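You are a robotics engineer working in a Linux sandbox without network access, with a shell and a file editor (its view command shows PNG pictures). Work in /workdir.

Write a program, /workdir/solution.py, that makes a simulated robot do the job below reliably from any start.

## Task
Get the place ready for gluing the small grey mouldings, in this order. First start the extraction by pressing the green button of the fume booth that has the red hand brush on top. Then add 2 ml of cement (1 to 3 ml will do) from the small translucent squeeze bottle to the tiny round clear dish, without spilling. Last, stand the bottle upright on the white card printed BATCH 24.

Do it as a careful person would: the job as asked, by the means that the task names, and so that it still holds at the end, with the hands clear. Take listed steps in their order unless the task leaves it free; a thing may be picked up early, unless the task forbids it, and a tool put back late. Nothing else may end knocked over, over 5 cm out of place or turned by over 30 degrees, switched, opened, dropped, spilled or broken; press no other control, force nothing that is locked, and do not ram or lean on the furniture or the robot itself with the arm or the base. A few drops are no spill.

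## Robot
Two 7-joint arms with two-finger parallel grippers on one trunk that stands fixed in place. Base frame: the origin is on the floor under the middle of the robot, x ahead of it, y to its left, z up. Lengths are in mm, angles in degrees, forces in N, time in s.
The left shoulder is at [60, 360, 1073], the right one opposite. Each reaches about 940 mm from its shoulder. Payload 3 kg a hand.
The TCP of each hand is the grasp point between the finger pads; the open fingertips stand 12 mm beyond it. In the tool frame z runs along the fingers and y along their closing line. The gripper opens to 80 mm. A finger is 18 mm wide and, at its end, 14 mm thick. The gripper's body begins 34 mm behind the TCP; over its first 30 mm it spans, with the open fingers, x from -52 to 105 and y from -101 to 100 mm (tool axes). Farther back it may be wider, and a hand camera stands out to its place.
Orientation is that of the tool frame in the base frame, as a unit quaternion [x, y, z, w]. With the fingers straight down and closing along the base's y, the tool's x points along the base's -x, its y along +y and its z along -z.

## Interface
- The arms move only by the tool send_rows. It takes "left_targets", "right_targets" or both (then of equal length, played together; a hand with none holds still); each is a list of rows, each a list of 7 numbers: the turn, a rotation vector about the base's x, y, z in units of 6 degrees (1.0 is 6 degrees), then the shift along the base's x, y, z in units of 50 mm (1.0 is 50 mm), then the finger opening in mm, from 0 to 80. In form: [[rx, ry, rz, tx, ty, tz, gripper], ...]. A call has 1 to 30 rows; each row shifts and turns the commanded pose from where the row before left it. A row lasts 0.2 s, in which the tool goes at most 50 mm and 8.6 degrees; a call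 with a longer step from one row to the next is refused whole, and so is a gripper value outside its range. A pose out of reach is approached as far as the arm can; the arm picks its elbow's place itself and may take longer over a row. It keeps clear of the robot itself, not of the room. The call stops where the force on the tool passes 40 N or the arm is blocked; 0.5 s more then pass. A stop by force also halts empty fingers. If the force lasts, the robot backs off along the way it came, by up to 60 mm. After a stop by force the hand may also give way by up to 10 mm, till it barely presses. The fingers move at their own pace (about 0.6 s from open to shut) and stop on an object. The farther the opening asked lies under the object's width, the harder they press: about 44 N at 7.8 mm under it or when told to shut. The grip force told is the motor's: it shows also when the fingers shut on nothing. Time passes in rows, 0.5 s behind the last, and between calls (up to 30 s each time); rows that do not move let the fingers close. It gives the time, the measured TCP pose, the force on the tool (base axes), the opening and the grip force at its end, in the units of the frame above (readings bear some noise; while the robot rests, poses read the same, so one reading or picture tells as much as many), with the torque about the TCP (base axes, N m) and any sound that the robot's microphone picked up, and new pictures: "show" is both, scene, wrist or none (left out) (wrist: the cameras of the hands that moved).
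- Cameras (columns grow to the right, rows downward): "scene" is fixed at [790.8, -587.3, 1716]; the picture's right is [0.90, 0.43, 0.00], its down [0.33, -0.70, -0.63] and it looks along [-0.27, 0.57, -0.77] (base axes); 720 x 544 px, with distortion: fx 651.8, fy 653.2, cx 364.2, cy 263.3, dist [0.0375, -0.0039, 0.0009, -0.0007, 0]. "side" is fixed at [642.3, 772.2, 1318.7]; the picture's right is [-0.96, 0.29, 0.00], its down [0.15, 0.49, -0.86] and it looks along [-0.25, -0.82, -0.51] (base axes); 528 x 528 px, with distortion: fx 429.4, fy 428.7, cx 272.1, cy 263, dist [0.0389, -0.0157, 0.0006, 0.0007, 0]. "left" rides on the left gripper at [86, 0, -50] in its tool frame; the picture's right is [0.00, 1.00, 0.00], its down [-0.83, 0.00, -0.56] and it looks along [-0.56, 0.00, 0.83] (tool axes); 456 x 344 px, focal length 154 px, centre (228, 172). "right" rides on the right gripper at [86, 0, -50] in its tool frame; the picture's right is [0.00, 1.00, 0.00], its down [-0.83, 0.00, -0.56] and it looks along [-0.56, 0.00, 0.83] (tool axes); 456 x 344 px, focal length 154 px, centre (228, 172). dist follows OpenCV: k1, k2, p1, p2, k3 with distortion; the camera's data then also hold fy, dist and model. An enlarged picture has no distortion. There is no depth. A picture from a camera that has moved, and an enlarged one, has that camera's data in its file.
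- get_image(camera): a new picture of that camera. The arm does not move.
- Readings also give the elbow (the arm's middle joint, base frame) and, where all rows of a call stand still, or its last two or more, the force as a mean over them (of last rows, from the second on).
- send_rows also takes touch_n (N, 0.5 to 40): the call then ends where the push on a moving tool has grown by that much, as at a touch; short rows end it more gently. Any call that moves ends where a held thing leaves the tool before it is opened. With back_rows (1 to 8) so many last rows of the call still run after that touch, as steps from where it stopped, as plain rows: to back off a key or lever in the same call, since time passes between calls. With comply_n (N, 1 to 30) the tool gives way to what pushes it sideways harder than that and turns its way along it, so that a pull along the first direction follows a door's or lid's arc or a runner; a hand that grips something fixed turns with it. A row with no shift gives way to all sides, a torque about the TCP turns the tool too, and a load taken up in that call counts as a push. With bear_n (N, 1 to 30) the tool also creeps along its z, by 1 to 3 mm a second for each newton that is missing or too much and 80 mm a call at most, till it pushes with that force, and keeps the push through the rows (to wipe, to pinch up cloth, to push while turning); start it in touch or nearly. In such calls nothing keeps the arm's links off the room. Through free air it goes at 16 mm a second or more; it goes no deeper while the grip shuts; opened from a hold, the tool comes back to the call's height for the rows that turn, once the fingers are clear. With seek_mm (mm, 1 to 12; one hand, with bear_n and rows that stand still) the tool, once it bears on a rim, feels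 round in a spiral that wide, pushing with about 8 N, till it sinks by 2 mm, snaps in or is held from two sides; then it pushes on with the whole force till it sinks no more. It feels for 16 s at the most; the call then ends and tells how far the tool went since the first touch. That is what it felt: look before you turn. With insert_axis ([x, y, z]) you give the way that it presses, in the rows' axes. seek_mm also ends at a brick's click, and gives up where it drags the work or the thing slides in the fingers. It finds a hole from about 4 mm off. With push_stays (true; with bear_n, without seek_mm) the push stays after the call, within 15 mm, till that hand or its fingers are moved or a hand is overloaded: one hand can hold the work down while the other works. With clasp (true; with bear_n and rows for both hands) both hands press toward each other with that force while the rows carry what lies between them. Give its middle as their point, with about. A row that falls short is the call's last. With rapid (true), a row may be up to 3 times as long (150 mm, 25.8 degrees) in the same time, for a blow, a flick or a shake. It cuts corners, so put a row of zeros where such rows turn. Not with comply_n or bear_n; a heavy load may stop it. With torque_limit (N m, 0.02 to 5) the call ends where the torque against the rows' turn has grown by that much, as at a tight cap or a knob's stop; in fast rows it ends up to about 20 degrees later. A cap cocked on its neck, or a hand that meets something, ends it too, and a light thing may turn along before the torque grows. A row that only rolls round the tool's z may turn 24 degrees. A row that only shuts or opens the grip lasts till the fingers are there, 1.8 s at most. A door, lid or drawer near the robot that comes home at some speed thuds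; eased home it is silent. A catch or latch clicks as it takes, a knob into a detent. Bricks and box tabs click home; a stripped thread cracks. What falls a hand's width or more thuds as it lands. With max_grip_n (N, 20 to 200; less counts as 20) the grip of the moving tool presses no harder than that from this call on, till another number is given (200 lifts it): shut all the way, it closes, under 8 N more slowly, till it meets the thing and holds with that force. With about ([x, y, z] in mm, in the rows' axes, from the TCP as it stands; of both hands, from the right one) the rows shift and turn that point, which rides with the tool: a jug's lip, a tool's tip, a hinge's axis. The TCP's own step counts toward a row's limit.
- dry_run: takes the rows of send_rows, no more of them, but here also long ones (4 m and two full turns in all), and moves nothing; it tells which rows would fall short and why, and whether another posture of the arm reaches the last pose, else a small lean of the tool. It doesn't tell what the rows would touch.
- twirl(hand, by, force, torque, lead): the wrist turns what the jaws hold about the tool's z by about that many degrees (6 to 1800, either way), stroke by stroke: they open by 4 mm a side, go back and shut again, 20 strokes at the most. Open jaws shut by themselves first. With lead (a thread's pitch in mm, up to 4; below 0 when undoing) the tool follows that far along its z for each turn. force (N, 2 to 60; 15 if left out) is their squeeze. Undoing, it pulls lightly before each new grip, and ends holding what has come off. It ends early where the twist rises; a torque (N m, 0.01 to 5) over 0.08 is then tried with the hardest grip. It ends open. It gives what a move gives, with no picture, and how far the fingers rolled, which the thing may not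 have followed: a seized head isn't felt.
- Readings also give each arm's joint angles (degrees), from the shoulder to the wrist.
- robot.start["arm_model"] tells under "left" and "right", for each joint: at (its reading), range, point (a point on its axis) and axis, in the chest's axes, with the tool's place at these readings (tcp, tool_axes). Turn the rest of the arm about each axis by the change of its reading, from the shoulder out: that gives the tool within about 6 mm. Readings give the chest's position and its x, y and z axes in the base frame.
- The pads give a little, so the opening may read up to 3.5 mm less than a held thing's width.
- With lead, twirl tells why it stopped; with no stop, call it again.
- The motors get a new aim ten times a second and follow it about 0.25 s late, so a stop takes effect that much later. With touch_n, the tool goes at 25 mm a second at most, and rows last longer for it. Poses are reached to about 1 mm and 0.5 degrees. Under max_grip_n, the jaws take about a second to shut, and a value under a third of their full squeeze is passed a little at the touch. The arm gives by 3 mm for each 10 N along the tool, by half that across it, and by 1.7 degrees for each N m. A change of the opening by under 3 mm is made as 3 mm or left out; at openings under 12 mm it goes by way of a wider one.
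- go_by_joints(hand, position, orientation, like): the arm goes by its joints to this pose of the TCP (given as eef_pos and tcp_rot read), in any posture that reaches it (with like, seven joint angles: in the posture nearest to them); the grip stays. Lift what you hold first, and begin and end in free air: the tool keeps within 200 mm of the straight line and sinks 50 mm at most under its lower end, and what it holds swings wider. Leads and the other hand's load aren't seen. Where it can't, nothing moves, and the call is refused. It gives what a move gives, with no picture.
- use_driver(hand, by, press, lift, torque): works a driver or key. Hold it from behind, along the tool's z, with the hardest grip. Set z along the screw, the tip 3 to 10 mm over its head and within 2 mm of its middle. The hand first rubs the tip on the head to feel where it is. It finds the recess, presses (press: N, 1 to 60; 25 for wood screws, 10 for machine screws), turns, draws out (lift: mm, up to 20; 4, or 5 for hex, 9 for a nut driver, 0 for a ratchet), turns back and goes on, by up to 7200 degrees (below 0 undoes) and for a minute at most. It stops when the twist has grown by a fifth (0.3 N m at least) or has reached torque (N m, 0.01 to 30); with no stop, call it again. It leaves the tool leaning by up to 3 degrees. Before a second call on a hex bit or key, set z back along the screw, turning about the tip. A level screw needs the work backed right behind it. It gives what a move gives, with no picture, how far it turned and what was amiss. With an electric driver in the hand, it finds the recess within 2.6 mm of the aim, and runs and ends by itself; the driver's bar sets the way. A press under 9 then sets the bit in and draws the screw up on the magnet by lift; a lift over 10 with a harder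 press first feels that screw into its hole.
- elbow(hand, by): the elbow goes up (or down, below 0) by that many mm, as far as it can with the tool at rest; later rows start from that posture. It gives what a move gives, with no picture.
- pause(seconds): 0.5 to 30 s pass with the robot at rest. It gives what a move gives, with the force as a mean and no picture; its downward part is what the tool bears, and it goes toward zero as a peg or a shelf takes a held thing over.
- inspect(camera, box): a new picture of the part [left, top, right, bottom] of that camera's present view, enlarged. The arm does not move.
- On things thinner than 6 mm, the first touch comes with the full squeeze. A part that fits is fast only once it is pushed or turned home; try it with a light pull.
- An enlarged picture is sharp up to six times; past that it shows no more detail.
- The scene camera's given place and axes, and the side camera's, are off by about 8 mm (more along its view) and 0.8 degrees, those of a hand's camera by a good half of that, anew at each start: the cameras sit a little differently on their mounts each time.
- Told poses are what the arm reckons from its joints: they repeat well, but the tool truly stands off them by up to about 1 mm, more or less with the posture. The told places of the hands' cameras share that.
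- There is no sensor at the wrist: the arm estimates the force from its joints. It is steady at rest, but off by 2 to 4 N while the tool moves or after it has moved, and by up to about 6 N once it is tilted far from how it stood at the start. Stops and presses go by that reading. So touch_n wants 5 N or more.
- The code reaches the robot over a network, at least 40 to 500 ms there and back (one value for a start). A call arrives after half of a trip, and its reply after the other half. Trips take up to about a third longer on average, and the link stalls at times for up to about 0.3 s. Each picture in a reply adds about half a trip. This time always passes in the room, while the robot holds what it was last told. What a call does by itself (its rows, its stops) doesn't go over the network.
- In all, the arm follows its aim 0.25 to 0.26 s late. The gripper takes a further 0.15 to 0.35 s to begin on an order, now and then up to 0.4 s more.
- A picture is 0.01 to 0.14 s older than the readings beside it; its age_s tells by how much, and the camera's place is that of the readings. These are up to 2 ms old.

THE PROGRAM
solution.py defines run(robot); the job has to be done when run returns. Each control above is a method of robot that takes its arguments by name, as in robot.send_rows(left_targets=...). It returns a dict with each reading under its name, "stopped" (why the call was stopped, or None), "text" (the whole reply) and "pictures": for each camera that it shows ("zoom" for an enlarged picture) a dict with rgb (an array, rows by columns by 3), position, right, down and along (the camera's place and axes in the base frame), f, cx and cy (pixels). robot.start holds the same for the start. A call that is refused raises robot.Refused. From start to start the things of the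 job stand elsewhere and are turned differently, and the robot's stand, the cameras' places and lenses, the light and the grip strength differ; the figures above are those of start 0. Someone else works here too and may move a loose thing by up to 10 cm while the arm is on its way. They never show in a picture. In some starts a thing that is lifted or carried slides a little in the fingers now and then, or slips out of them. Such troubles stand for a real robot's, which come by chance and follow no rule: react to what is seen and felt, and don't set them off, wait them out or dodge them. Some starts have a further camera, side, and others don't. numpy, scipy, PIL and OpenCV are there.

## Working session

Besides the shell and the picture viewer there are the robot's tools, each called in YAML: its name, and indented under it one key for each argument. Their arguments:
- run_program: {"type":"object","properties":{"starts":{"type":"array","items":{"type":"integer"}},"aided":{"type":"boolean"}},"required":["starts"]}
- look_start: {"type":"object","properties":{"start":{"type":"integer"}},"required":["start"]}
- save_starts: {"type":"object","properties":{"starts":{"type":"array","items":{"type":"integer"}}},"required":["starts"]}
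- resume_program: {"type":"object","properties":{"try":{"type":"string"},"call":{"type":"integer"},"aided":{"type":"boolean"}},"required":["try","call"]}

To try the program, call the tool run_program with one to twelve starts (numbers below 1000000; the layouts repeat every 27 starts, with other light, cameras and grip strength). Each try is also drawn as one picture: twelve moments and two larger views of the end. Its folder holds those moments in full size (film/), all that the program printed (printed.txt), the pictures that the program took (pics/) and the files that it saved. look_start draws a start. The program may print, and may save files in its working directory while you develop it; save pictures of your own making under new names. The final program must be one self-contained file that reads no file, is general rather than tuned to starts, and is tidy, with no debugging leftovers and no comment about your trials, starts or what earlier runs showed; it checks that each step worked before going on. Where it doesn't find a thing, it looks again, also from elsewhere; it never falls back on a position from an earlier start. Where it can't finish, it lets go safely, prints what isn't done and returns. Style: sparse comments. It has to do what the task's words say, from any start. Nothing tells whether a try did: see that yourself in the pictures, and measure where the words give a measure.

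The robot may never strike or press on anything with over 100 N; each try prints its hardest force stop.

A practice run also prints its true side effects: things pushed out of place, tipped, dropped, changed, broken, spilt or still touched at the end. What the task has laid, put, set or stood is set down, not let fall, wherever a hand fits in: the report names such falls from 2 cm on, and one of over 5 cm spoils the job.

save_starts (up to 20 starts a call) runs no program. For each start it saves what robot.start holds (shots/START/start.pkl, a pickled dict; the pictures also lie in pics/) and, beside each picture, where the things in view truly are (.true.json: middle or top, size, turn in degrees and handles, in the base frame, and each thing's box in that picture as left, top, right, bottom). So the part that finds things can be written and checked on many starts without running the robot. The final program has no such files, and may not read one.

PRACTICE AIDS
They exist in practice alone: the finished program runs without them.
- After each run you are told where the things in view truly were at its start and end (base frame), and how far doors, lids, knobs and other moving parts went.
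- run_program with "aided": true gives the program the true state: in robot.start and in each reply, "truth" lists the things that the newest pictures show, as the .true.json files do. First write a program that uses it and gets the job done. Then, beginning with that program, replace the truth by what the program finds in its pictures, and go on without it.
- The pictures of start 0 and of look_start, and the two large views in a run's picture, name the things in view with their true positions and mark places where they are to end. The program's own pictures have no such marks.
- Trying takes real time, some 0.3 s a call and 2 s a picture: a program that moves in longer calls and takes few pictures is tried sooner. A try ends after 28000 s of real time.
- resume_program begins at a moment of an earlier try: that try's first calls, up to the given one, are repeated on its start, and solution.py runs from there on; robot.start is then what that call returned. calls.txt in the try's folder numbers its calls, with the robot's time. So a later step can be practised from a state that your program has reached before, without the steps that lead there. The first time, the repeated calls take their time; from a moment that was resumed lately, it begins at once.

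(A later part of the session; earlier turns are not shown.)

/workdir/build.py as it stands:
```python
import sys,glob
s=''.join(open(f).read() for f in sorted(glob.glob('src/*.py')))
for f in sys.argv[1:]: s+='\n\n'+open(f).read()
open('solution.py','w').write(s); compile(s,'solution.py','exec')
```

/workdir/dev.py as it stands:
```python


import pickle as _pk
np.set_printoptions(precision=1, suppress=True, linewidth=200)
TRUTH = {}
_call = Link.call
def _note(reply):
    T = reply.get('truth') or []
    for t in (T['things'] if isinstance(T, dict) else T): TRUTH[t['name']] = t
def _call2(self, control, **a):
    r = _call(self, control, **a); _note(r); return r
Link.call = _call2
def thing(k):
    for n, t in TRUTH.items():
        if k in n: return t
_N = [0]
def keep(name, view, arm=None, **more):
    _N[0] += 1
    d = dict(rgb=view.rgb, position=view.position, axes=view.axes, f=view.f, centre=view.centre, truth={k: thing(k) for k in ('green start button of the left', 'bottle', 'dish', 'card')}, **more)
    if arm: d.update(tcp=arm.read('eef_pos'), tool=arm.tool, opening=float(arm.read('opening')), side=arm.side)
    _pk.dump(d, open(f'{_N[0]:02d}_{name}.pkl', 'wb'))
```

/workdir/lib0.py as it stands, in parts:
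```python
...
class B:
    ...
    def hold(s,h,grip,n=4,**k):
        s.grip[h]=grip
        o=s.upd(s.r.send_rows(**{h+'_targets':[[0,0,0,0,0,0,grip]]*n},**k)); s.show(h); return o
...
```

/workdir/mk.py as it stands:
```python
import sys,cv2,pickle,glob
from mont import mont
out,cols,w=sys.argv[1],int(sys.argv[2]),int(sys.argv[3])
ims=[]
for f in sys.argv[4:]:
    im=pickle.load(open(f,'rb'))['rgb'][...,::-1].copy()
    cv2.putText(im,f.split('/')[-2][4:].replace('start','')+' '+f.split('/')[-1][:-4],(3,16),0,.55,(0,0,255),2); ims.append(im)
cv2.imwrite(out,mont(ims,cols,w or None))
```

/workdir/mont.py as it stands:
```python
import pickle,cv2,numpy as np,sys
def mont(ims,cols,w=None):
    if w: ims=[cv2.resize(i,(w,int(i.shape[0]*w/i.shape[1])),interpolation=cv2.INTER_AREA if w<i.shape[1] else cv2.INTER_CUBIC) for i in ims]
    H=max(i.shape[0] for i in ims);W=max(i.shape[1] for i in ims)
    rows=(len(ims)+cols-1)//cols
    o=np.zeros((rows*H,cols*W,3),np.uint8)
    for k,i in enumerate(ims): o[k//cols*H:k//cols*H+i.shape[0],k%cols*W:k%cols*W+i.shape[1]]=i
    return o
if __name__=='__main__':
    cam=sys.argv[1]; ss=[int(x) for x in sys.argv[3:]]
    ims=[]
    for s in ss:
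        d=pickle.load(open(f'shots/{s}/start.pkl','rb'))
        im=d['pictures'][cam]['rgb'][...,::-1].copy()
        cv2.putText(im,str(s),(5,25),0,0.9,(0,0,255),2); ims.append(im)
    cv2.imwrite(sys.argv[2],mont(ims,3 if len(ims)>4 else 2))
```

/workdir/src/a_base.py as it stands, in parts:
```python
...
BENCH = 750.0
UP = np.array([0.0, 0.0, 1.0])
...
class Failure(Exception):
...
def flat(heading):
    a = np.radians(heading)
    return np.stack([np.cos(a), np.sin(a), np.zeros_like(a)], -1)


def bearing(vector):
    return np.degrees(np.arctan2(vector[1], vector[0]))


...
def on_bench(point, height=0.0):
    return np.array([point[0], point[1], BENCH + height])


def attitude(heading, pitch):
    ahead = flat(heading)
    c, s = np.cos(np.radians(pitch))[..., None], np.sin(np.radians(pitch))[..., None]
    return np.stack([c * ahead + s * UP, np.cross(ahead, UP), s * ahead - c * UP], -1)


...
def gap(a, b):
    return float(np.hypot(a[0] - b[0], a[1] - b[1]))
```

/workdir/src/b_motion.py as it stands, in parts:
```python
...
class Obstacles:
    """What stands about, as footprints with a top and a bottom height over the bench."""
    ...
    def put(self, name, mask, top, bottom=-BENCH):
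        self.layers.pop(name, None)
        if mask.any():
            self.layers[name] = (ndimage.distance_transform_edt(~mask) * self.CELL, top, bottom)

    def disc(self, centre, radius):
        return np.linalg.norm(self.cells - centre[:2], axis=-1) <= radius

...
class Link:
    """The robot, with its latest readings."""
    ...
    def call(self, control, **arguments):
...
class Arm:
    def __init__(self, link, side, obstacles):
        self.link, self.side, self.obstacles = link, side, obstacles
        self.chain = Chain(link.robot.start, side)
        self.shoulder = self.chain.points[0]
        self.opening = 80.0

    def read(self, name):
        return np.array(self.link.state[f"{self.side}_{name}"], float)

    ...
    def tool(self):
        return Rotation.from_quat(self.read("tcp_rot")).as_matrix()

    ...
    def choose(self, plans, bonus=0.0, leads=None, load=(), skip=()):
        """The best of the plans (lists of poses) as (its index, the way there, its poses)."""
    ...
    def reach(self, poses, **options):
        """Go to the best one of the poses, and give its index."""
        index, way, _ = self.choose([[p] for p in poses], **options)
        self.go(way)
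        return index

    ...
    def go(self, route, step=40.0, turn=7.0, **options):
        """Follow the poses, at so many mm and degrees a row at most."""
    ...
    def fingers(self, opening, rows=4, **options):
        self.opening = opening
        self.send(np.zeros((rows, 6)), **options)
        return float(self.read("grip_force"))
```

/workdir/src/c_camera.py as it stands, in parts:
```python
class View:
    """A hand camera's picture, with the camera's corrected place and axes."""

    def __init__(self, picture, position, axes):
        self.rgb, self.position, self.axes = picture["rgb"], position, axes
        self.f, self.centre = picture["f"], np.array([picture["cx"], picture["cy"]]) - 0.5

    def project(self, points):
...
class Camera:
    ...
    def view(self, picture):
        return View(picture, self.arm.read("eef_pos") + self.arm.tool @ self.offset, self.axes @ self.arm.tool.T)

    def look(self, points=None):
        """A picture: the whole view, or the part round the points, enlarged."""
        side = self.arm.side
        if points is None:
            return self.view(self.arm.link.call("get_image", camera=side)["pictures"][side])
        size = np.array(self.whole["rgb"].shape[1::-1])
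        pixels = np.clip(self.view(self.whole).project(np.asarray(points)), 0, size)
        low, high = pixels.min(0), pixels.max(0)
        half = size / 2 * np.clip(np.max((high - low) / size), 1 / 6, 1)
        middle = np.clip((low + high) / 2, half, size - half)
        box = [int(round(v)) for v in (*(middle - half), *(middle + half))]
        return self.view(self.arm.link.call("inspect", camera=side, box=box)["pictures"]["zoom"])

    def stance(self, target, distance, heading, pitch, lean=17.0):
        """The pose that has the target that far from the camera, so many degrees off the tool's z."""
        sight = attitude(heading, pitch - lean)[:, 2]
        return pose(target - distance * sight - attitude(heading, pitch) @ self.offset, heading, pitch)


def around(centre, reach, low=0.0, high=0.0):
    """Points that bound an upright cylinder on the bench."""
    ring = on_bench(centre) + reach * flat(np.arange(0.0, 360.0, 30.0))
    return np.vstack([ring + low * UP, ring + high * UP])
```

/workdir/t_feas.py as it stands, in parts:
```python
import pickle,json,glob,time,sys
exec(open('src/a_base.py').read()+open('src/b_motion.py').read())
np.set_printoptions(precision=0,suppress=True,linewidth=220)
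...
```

View /workdir/view/a.png

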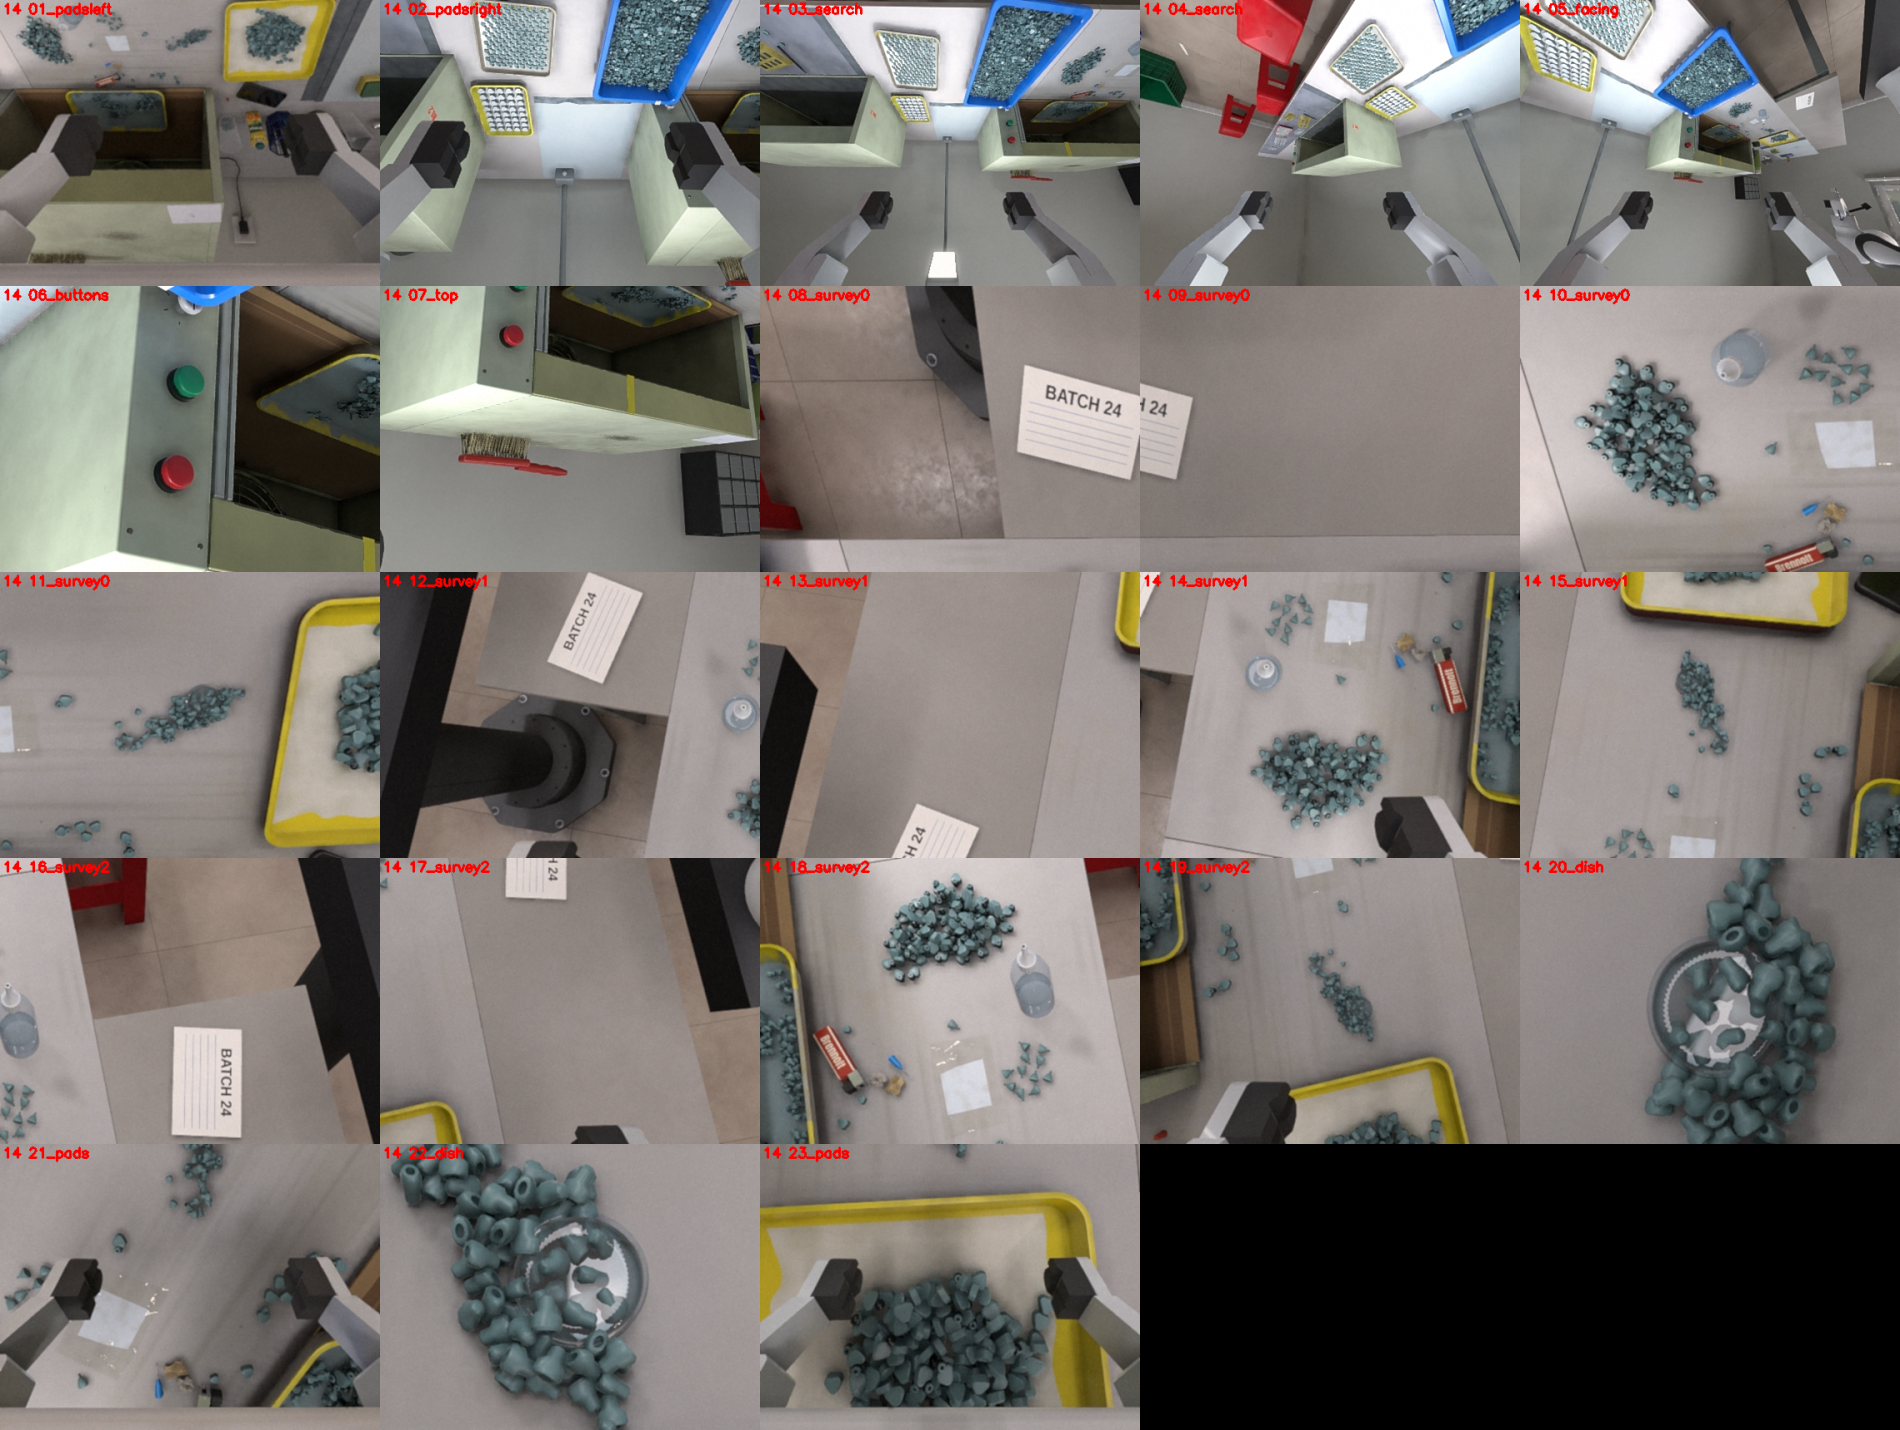

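```bash
cd /workdir && python - <<'E'
s=open('src/c_camera.py').read()
s=s.replace('''    def __init__(self, picture, position, axes):
        self.rgb, self.position, self.axes = picture["rgb"], position, axes
        self.f, self.centre = picture["f"], np.array([picture["cx"], picture["cy"]]) - 0.5
''','''    def __init__(self, rgb, f, centre, position, axes):
        self.rgb, self.f, self.centre, self.position, self.axes = rgb, f, centre, position, axes
''')
s=s.replace('''        return View(picture, self.arm.read("eef_pos") + self.arm.tool @ self.offset, self.axes @ self.arm.tool.T)
''','''        tool, centre = self.arm.tool, np.array([picture["cx"], picture["cy"]]) - 0.5
        return View(picture["rgb"], picture["f"], centre, self.arm.read("eef_pos") + tool @ self.offset, self.axes @ tool.T)

    def enlarge(self, box):
        box = [int(round(v)) for v in box]
        return self.view(self.arm.link.call("inspect", camera=self.arm.side, box=box)["pictures"]["zoom"])
''')
s=s.replace('''        box = [int(round(v)) for v in (*(middle - half), *(middle + half))]
        return self.view(self.arm.link.call("inspect", camera=side, box=box)["pictures"]["zoom"])
''','''        return self.enlarge([*(middle - half), *(middle + half)])

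    def panorama(self):
        """The view ahead of the fingers, put together from four threefold enlargements."""
        whole = self.view(self.whole)
        width, height = np.array(whole.rgb.shape[1::-1]) / 3
        corner = np.array([width / 2 + 3, 0])
        canvas = np.zeros((int(6 * height - 18), int(6 * width - 18), 3), np.uint8)
        f, centre = 3 * whole.f, 3 * (whole.centre - corner)
        for left in (width / 2 + 2, 3 * width / 2 - 2):
            for top in (0, height - 4):
                tile = self.enlarge([left, top, left + width, top + height])
                warp = np.c_[np.eye(2) * f / tile.f, centre - tile.centre * f / tile.f]
                cv2.warpAffine(tile.rgb, warp, canvas.shape[1::-1], canvas, cv2.INTER_CUBIC, cv2.BORDER_TRANSPARENT)
        return View(canvas, f, centre, whole.position, whole.axes)
''')
open('src/c_camera.py','w').write(s)
s=open('src/b_motion.py').read()
s=s.replace('''        self.opening = 80.0

    def read''','''        self.opening = 80.0
        self.camera = Camera(self)

    def read''')
open('src/b_motion.py','w').write(s)
E
cat > src/e_job.py <<'E'


class Hold:
    """How the bottle sits in the hand: the pitch at which it is upright, and its foot in tool axes."""

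    def __init__(self, pitch, foot):
        self.pitch, self.foot = pitch, foot
        self.axes = attitude(0.0, pitch)

    def pose(self, point, heading, tilt=0.0, along=0.0):
        """The hand's pose that has the bottle's axis, so far above its foot, at the point."""
        pitch = self.pitch - tilt
        return pose(point - attitude(heading, pitch) @ (self.foot + along * self.axes[2]), heading, pitch)

    def balls(self):
        ring = flat(np.arange(0.0, 360.0, 45.0))
        points = np.vstack([radius * ring + height * UP for height, radius in BOTTLE_RINGS])
        return np.c_[self.foot + points @ self.axes, np.zeros(len(points))]


class Job:
    def __init__(self, robot):
        self.link, self.obstacles = Link(robot), Obstacles()
        self.arms = [Arm(self.link, side, self.obstacles) for side in ("right", "left")]
        cells, shoulder = self.obstacles.cells, self.arms[1].shoulder
        self.obstacles.put("robot", (cells[..., 0] < shoulder[0] + 100) & (np.abs(cells[..., 1]) < shoulder[1] + 100), 390)
        self.arm = self.hold = None
        self.places = {}

    def rest_pose(self, arm, turn=0.0, pitch=0.0):
        return pose([400, np.copysign(470, arm.shoulder[1]), BENCH + 460], 180 + turn, pitch)

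    def booth_point(self, ahead, left, height=0.0):
        return on_bench(self.button + ahead * flat(self.facing) + left * flat(self.facing + 90), height)

    def map_booth(self):
        ahead, left = ((self.obstacles.cells - self.button[:2]) @ flat(self.facing + a)[:2] for a in (0, 90))
        plan = (ahead > BOOTH_FRONT) & (left > BOOTH_SPAN[0]) & (left < BOOTH_SPAN[1])
        mouth = (ahead < 150) & (left > BOOTH_MOUTH[0]) & (left < BOOTH_MOUTH[1])
        self.obstacles.put("booth", plan & ~mouth, BOOTH_TOP)
        self.obstacles.put("lintel", plan, BOOTH_TOP, BOOTH_LINTEL)
        self.obstacles.put("sill", plan, 24)

    def press_button(self):
        arm = min(self.arms, key=lambda a: gap(a.shoulder, self.button))
        inward, fingertip = flat(self.facing), np.array([6.0, 0.0, 12.0])
        self.obstacles.put("unseen", np.ones(Obstacles.SHAPE, bool), 90)

        def stroke(heading, pitch):
            touch = self.button - attitude(heading, pitch) @ fingertip
            return [pose(touch + shift, heading, pitch) for shift in (30 * UP - 95 * inward, -22 * inward, 4 * inward)]

        arm.fingers(0)
        for force in (12, 16, 20):
            plans = [stroke(self.facing + turn, pitch) for turn in (0, -10, 10, -20, 20) for pitch in (75, 69)]
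            bonus = [-abs(p[0][3] - self.facing) / 5 - (75 - p[0][4]) / 3 for p in plans]
            _, way, _ = arm.choose(plans, bonus, skip=("booth", "lintel"))
            arm.go(way)
            self.refine_button(arm)
            back, near, home = stroke(*way[-1, 3:])
            arm.go([near], step=25)
            reply = arm.go([home + [*(12 * inward), 0, 0]], step=2, touch_n=force)
            arm.go([near, back], step=25)
            if "click" in str(reply.get("heard")):
                arm.opening = 80.0
                arm.reach([self.rest_pose(arm)])
                return
        raise Failure("the green button did not click")

    def survey(self):
        middle = self.booth_point(-300, 450)
        self.arm = arm = min(self.arms, key=lambda a: gap(a.shoulder, middle))
        self.views = []
        for ahead, left in ((-390, 540), (-220, 370)):
            target = self.booth_point(ahead, left)
            options = [(turn, pitch) for turn in (0, -20, 20) for pitch in (17, 5)]
            arm.reach([arm.camera.stance(target, 450, self.facing + 180 + turn, pitch) for turn, pitch in options],
                      bonus=[-abs(turn) / 5 - (17 - pitch) / 3 for turn, pitch in options])
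            self.views.append(arm.camera.panorama())
        self.read_survey()

    def place_at(self, name, point):
        self.places[name] = on_bench(point)
        if name != "card":
            radius, top = (BOTTLE_RADIUS, BOTTLE_TIP) if name == "bottle" else (DISH_RADIUS, DISH_HEIGHT)
            self.obstacles.put(name, self.obstacles.disc(point, radius + 2), top + 1)

    def close_look(self, point, reach, top=0.0):
        options = [(heading, pitch) for heading in range(0, 360, 30) for pitch in (30, 12)]
        self.arm.reach([self.arm.camera.stance(on_bench(point), 200 + top, *option) for option in options])
        return self.arm.camera.look(around(point, reach, high=top))

    def grasp_route(self, point, heading, pitch, height):
        grip = on_bench(point, height)
        return [pose(grip - back * flat(heading) + up * UP, heading, pitch) for back, up in ((100, 40), (36, 22), (0, 0))]

    def pour_route(self, hold, dish, come, heading, lift):
        """From upright before the dish, by a half tilt for a last look, to the nozzle just over it."""
        aim = dish - POUR_SHORT * flat(heading)
        route = [hold.pose(dish - 85 * flat(come) + CARRY * UP, come),
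                 hold.pose(dish - 45 * flat(come) + 99 * UP, come, LOOK_TILT, BOTTLE_TIP)]
        for tilt, height in ((LOOK_TILT, 97), (55, 83), (70, 64), (90, 37), (POUR_TILT, POUR_HEIGHT)):
            route.append(hold.pose(aim + (height + lift * (tilt > 60)) * UP, heading, tilt, BOTTLE_TIP))
        return route

    def carry_leads(self, start, goal):
        """Ways with the bottle upright: straight, swerving, or a little higher."""
        middle = (start + goal) / 2
        shifts = [np.zeros(3), 25 * UP] + [size * flat(a) for a in (0.0, 90.0, 180.0, 270.0) for size in (70, 150)]
        return [[middle + [*shift, 0, 0], goal] for shift in shifts]

    def pour_options(self):
        return [(heading + swing, heading, lift) for heading in np.arange(0.0, 360.0, 15.0)
                for swing in (0, -35, 35) for lift in (0, 7)]

    def pick_up(self):
        arm = self.arm
        grips = [(heading, *grip) for heading in np.arange(0.0, 360.0, 15.0) for grip in GRIPS]
        bonus = np.array([-8.0 * (g[1:] != GRIPS[0]) for g in grips])
        for _ in range(6):
            planned = self.places["bottle"]
            index, way, _ = arm.choose([self.grasp_route(planned, *g) for g in grips], bonus, skip=("bottle",))
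            arm.opening = 80.0
            arm.go(way)
            found = self.sight_bottle()
            if gap(found, planned) > 8:
                continue
            _, pitch, height = grips[index]
            arm.go(self.grasp_route(found, way[-1, 3], pitch, height)[1:], step=15)
            self.hold = Hold(pitch, (found - arm.read("eef_pos")) @ arm.tool * [1, 0, 1])
            self.check_hold("open")
            arm.fingers(0, 8, max_grip_n=FIRM)
            print("grip", arm.read("opening"), arm.read("grip_force"))
            self.obstacles.layers.pop("bottle")
            arm.go([arm.pose + [0, 0, CARRY, 0, 0]], step=10)
            self.check_hold("lifted")
            return
        raise Failure("the bottle could not be picked up")

    def pour(self):
        arm = self.arm
        for _ in range(4):
            planned, options = self.places["dish"], self.pour_options()
            bonus = [-abs(come - heading) / 12 - lift for come, heading, lift in options]
            plans = [self.pour_route(self.hold, planned, *option) for option in options]
            index, way, rest = arm.choose(plans, bonus, self.carry_leads, [self.hold.balls()])
            print("pour", options[index], way[-1])
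            arm.go(way, step=25, turn=6)
            if gap(self.sight_dish(), planned) > 6:
                continue
            arm.go(rest[:2], step=15, turn=5)
            self.check_hold("half")
            dish = self.sight_dish()
            route = self.pour_route(self.hold, dish, way[-1, 3], rest[-1, 3], options[index][2])
            arm.go(route[2:], step=10, turn=4)
            self.squeeze()
            arm.go(route[-2::-1], step=10, turn=5)
            return
        raise Failure("the dish did not stay in its place")

    def set_down(self, point):
        arm = self.arm
        self.check_hold("set")
        headings = np.arange(0.0, 360.0, 15.0)
        plans = [[self.hold.pose(point - 80 * flat(h) + CARRY * UP, h), self.hold.pose(point + CARRY * UP, h),
                  self.hold.pose(point + 4 * UP, h)] for h in headings]
        index, way, rest = arm.choose(plans, 0.0, self.carry_leads, [self.hold.balls()])
        arm.go(way, step=25, turn=6)
        point = self.sight_card()
        heading = way[-1, 3]
        arm.go([self.hold.pose(point + CARRY * UP, heading), self.hold.pose(point + 7 * UP, heading)], step=15)
        reply = arm.go([self.hold.pose(point - 6 * UP, heading)], step=1, touch_n=5)
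        print("set", reply["stopped"], arm.pose - self.hold.pose(point, heading), arm.read("force"))
        arm.fingers(80)
        self.hold = None
        arm.go(self.grasp_route(point, heading, *GRIPS[0])[1::-1], step=15)
        self.place_at("bottle", point)
        self.sight_bottle()
E
cat > src/d_find.py <<'E'


BOOTH_FRONT, BOOTH_TOP, BOOTH_LINTEL = 8.0, 315.0, 240.0
BOOTH_SPAN, BOOTH_MOUTH = (-52.0, 665.0), (62.0, 636.0)
BOTTLE_RADIUS, BOTTLE_TIP = 21.0, 83.0
BOTTLE_RINGS = ((1.5, 21.0), (48.0, 21.0), (68.5, 9.8), (83.0, 2.75))
DISH_RADIUS, DISH_HEIGHT = 17.0, 7.0
GRIPS = ((66.0, 38.0), (63.0, 41.0))
CARRY, FIRM = 20.0, 20.0
LOOK_TILT, POUR_TILT, POUR_HEIGHT, POUR_SHORT = 38.0, 106.0, 18.5, 7.0
E
cat > x2.py <<'E'
def pads(a): return a.camera.look(a.read('eef_pos')+np.array([[0,-75,0],[0,75,0]])@a.tool.T)
def refine_button(s,arm): keep('near',arm.camera.look([s.button+UP*120,s.button-UP*40]),arm)
def read_survey(s):
    for v in s.views: keep('survey',v,s.arm)
    A,B=((s.obstacles.cells - s.button[:2]) @ flat(s.facing + a)[:2] for a in (0, 90))
    ob=s.obstacles; ob.layers.pop('unseen',None); ob.put('bin',(A>-345)&(B<25)&(B>-220),85); ob.put('tray',(A>-290)&(B>695)&(B<970),28)
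    ob.put('clutter',((A>-250)&(A<-88)&(B>155)&(B<275))|((A>-255)&(A<-200)&(B>370)&(B<440))|((A>-100)&(B>310)&(B<570)),12)
    for k in('bottle','dish','card'): s.place_at(k,thing(k)['centre'])
    keep('dishclose',s.close_look(s.places['dish'],35),s.arm)
def sight(k,reach,top,wide):
    def f(s):
        v=s.arm.camera.look(around(s.places[k],reach,high=top)); keep(k,v,s.arm)
        p=on_bench(thing(k)['centre'])
        if gap(p,s.places[k])>3: print('MOVED',k,s.places[k],p,s.link.state['time'])
        s.place_at(k,p); return p
    return f
def check_hold(s,tag):
    a=s.arm; keep('hold'+tag,a.camera.look(a.read('eef_pos')+s.hold.balls()[:,:3]*1.15@a.tool.T),a,hold=(s.hold.pitch,s.hold.foot))
    t=thing('bottle'); print(tag,'bottle centre in hold axes',s.hold.axes@((np.array(t['centre'])-a.read('eef_pos'))@a.tool-s.hold.foot),t['tilt'],a.read('opening'),a.read('grip_force'))
def squeeze(s):
    a=s.arm; z=lambda n:keep(n,a.camera.look(around(s.places['dish'],22,high=22)),a)
    print('pour pose',a.pose,a.read('joint angles')); z('pour')
    for k in range(2):
        a.fingers(38.5,4); print(' low',a.read('opening'),a.read('grip_force'))
        a.fingers(15,4); print(' high',a.read('opening'),a.read('grip_force')); z('jet')
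        s.link.call('pause',seconds=3)
    z('poured')
Job.refine_button=refine_button; Job.read_survey=read_survey; Job.sight_bottle=sight('bottle',26,85,0); Job.sight_dish=sight('dish',32,7,0); Job.sight_card=sight('card',85,0,0); Job.check_hold=check_hold; Job.squeeze=squeeze
def run(robot):
    _note(robot.start); j=Job(robot)
    for a in j.arms:
        a.reach([j.rest_pose(a,0,-35)]); keep('pads',pads(a),a); keep('search',a.camera.look(),a)
    a=j.arms[0]
    t=thing('green start button of the left'); j.button=bt=np.array(t['handles'][0]); j.facing=bearing(t['axis'])
    if abs(j.facing)>10: a.reach([j.rest_pose(a,-55,-35)]); keep('search',a.camera.look(),a)
    keep('buttons',a.camera.look([bt+UP*150,bt-UP*60]),a)
    keep('top',a.camera.look([j.booth_point(i,k,330) for i in(0,450) for k in(0,660)]),a)
    j.map_booth(); j.press_button(); j.survey(); j.pick_up(); j.pour(); j.set_down(j.places['card'])
    j.arm.reach([j.rest_pose(j.arm)])
    print('shut on nothing',j.arm.fingers(0,8,max_grip_n=200))
E
python build.py dev.py x2.py
```

```text
(no output)
```

run_program:
  starts: [0]
  aided: true

```text
start 0: the program ran to its end; ended at 100 s after 62 calls; force stops 0; side effects: none; picture: runs/017_start0/film.png
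truly, at the start (base frame, mm): green start button of the left fume booth middle [844.0, -213.0, 898.0], slid to -0.0 (shut 0.0, open 4.0); squeeze bottle of plastic cement middle [516.0, 381.0, 791.0], turned 38.0 degrees; clear cement dish middle [544.0, 109.0, 753.0], turned -112.0 degrees; batch card middle [329.0, 236.0, 751.0], turned -166.0 degrees; beige tray of sorted mouldings middle [667.0, -641.0, 759.0], turned -96.0 degrees; cone peg middle [586.0, 204.0, 752.0], turned 150.0 degrees; cone peg middle [606.0, 220.0, 752.0], turned -70.0 degrees; cone peg middle [602.0, 201.0, 752.0], turned 160.0 degrees; cone peg middle [594.0, 188.0, 752.0], turned -30.0 degrees; cone peg middle [586.0, 173.0, 752.0], turned 70.0 degrees; cone peg middle [620.0, 222.0, 752.0], turned 10.0 degrees; cone peg middle [615.0, 195.0, 752.0], turned -10.0 degrees; cone peg middle [607.0, 181.0, 752.0], turned 25.0 degrees; cone peg middle [632.0, 208.0, 752.0], turned -120.0 degrees; plain-headed moulding middle [650.0, 277.0, 754.0], turned -65.0 degrees; cone peg middle [609.0, 163.0, 752.0], turned -140.0 degrees
truly, at the end (base frame, mm): green start button of the left fume booth middle [844.0, -213.0, 898.0], slid to -0.0 (shut 0.0, open 4.0); squeeze bottle of plastic cement middle [329.0, 237.0, 794.0], turned -21.0 degrees; clear cement dish middle [544.0, 109.0, 753.0], turned -112.0 degrees; batch card middle [329.0, 236.0, 751.0], turned -166.0 degrees
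truly, parts that move: green start button of the left fume booth slides from 0 (shut) to 4 (open) mm: -0 at the start, -0 to 3.6 on the way, -0 at the end; red stop button of the left fume booth slides from 0 (shut) to 4 (open) mm: -0 at the start, -0 to -0 on the way, -0 at the end; fan speed knob of the left fume booth turns from 0 (shut) to 120 (open) degrees: 0 at the start, 0 to 0 on the way, 0 at the end
open bottle centre in hold axes [ 0.1 -0.3 41. ] 0 79.9 0.0
grip 41.4 17.1
lifted bottle centre in hold axes [ 0.3 -0.2 41.9] 0 41.4 17.3
pour (np.float64(0.0), np.float64(0.0), 0) [459.2 109.  807.2   0.   66. ]
half bottle centre in hold axes [ 0.1  0.9 42.3] 38 41.4 17.5
pour pose [492.4 108.3 782.4   0.  -40.1] [  -9.1   47.2   36.4  106.2   -9.4   71.4 -147.4]
 low 41.4 17.2
 high 41.4 17.4
 low 41.4 17.1
 high 41.4 16.8
set bottle centre in hold axes [-0.1  0.8 42.2] 0 41.4 16.8
set stopped in row 9 (left hand): the force on the tool changed by as much as was asked; the commanded pose now lies on the row's line, as far along as the tool got [-0.1  0.5  1.8  0.2  0.3] [ 0.  -0.5  5.8]
shut on nothing 31.8
```

View /workdir/runs/017_start0/film.png

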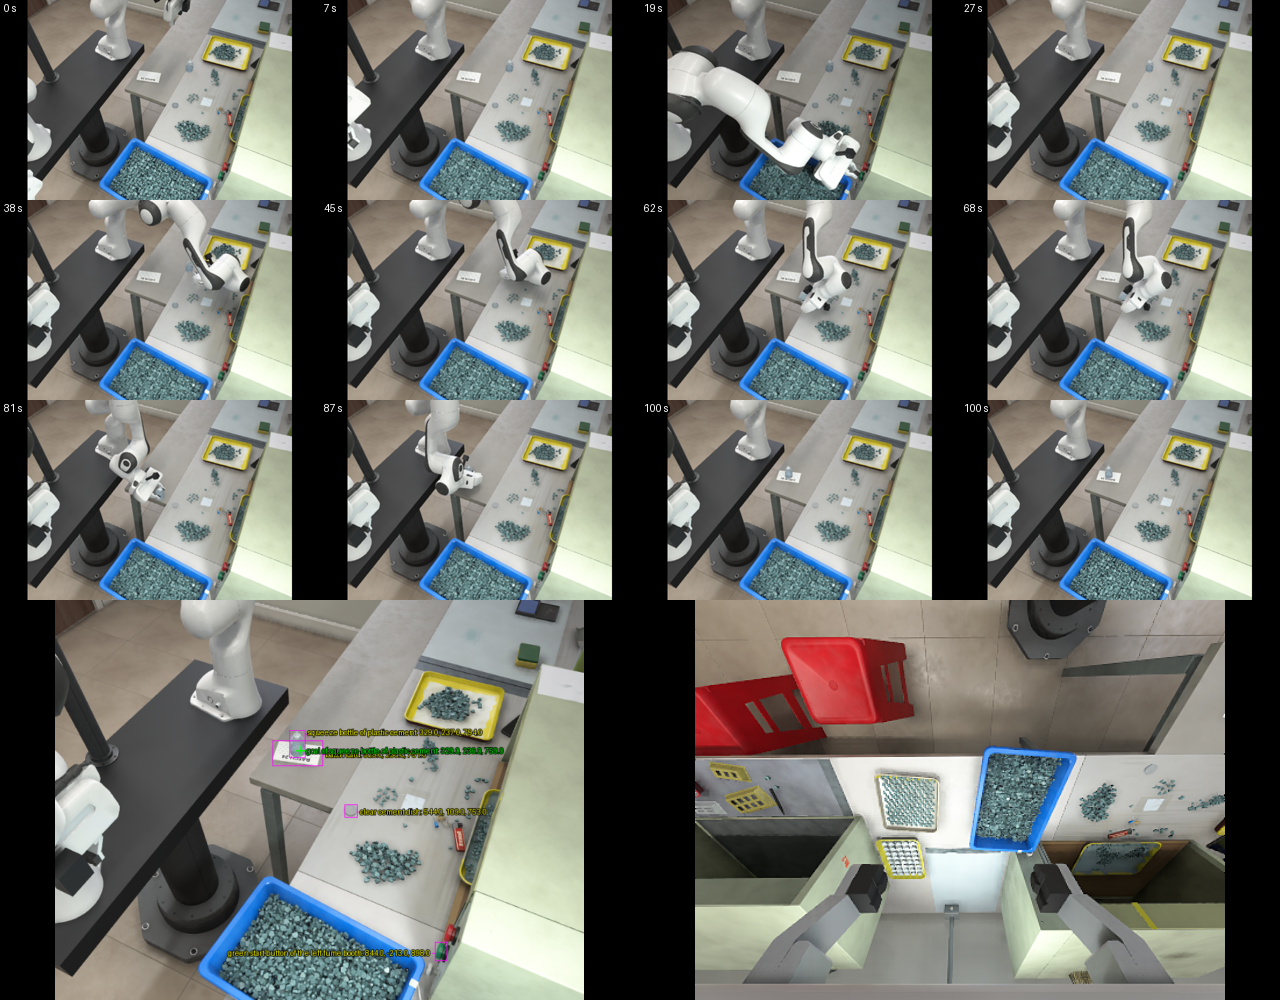

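```bash
cd /workdir && python mk.py view/a.png 5 380 $(ls runs/017_start0/*.pkl | tail -n +5); cat runs/017_start0/calls.txt | tr '\n' ';'
```

```text
1 2.0 s send_rows;2 2.1 s inspect;3 2.2 s get_image;4 4.0 s send_rows;5 4.0 s inspect;6 4.1 s get_image;7 4.2 s inspect;8 4.3 s inspect;9 6.5 s send_rows;10 10.4 s send_rows;11 14.0 s send_rows;12 14.0 s inspect;13 15.4 s send_rows;14 19.4 s send_rows;15 21.2 s send_rows;16 27.2 s send_rows;17 29.4 s send_rows;18 29.4 s inspect;19 29.5 s inspect;20 29.6 s inspect;21 29.7 s inspect;22 32.0 s send_rows;23 32.0 s inspect;24 32.1 s inspect;25 32.2 s inspect;26 32.3 s inspect;27 34.7 s send_rows;28 34.8 s inspect;29 37.9 s send_rows;30 37.9 s inspect;31 40.1 s send_rows;32 40.2 s inspect;33 44.6 s send_rows;34 45.5 s send_rows;35 45.6 s inspect;36 54.5 s send_rows;37 54.5 s inspect;38 57.3 s send_rows;39 57.4 s inspect;40 57.5 s inspect;41 61.9 s send_rows;42 61.9 s inspect;43 63.3 s send_rows;44 64.7 s send_rows;45 64.7 s inspect;46 68.3 s pause;47 69.7 s send_rows;48 71.0 s send_rows;49 71.1 s inspect;50 74.7 s pause;51 74.8 s inspect;52 80.8 s send_rows;53 80.8 s inspect;54 84.9 s send_rows;55 85.0 s inspect;56 87.0 s send_rows;57 89.3 s send_rows;58 91.0 s send_rows;59 93.2 s send_rows;60 93.3 s inspect;61 97.3 s send_rows;62 100.3 s send_rows;
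```

View /workdir/view/a.png

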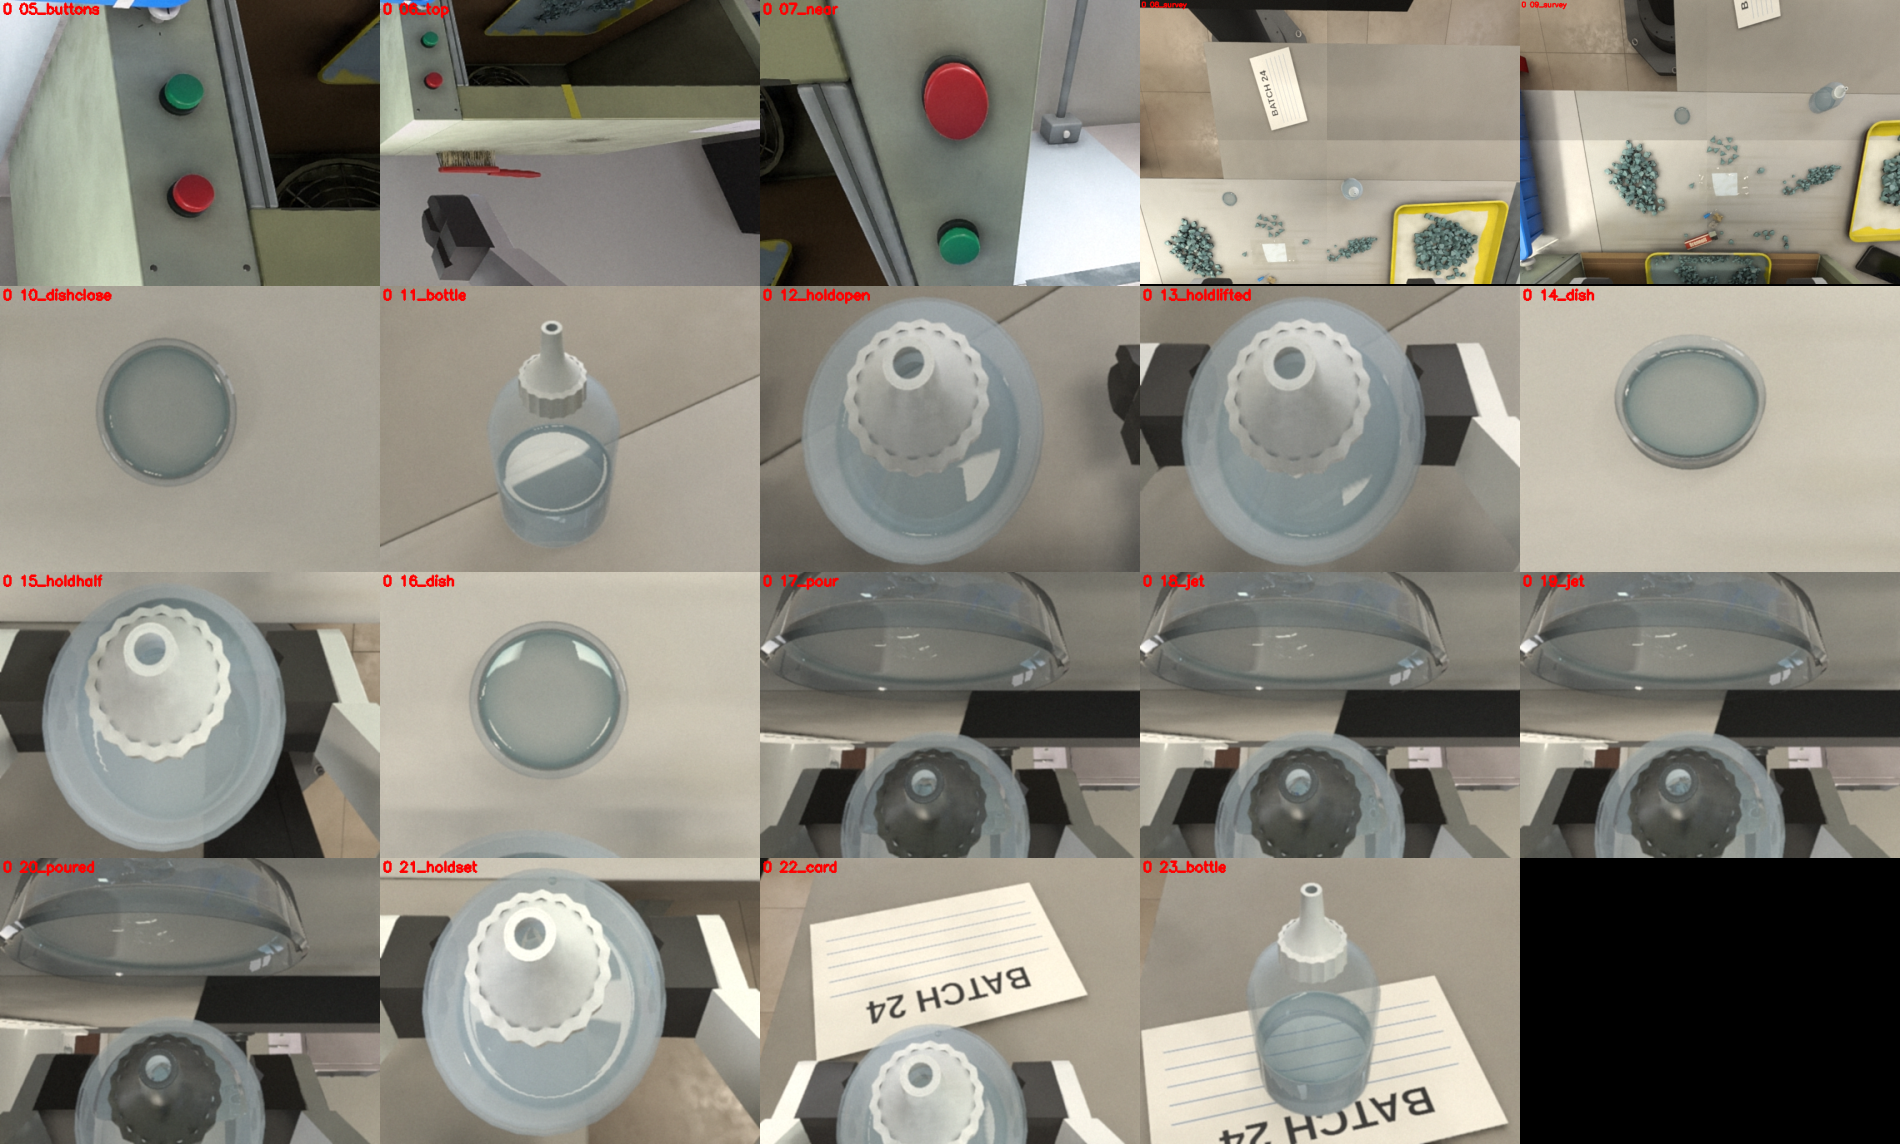

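```bash
cd /workdir && python - <<'E'
s=open('src/c_camera.py').read()
a=s.index('    def panorama'); b=s.index('    def stance')
s=s[:a]+'''    def panorama(self):
        """The view ahead of the fingers, put together from four threefold enlargements."""
        whole = self.view(self.whole)
        width, height = np.array(whole.rgb.shape[1::-1]) / 3
        size = int(6 * width - 24), int(6 * height - 24)
        f, centre = 3 * whole.f, 3 * (whole.centre - [width / 2 + 4, 1])
        canvas = np.zeros((*size[::-1], 3), np.float32)
        for top in (0, height - 4):
            for left in (width / 2 + 2, 3 * width / 2 - 2):
                tile = self.enlarge([left, top, left + width, top + height])
                warp = np.c_[np.eye(2) * f / tile.f, centre - tile.centre * f / tile.f]
                part = cv2.warpAffine(tile.rgb + np.float32(1), warp, size, flags=cv2.INTER_CUBIC)
                filled = ndimage.binary_erosion(part.any(2), iterations=4, border_value=1)
                shared = filled & canvas.any(2)
                gain = np.median(canvas[shared] / np.maximum(part[shared], 1), 0) if shared.any() else 1.0
                canvas[filled] = part[filled] * gain
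        canvas *= 150 / np.median(canvas)
        return View(np.clip(canvas, 0, 255).astype(np.uint8), f, centre, whole.position, whole.axes)

'''+s[b:]
open('src/c_camera.py','w').write(s)
s=open('x2.py').read()
a=s.index('def squeeze'); b=s.index('Job.refine_button=')
s=s[:a]+'''def squeeze(s):
    a=s.arm; z=lambda n:keep(n,a.camera.look(around(s.places['dish'],22,high=22)),a)
    z('pour'); given=0.2; k=4.5; high=float(a.read('grip_force')); width=float(a.read('opening'))
    while given<1.7:
        want=min(2.0-given,0.95)/0.11; depth=max(high-want,6)/k
        low=a.fingers(width-depth,4); k=low/depth
        high=a.fingers(15,1); z('jet'); s.link.call('pause',seconds=4); h2=float(a.read('grip_force'))
        given+=0.11*(h2-low); print(f' cycle depth {depth:.2f} low {low} high {high} {h2} given {given:.2f}'); high=h2
    z('poured')
'''+s[b:]
s=s.replace("    print('shut on nothing'","    keep('after',j.close_look(j.places['dish'],45),j.arm)\n    print('shut on nothing'")
s=s.replace("t=thing('bottle'); print(tag,","t=thing('bottle'); tag in('half','set') and print(tag,").replace("'bottle centre in hold axes',","")
open('x2.py','w').write(s)
s=open('src/e_job.py').read()
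s=s.replace('''print("pour", options[index], way[-1])''','''print("pour", np.array(options[index]), way[-1])''').replace('''print("set", reply["stopped"], ''','''print("set", bool(reply["stopped"]), ''')
open('src/e_job.py','w').write(s)
E
python build.py dev.py x2.py
```

```text
(no output)
```

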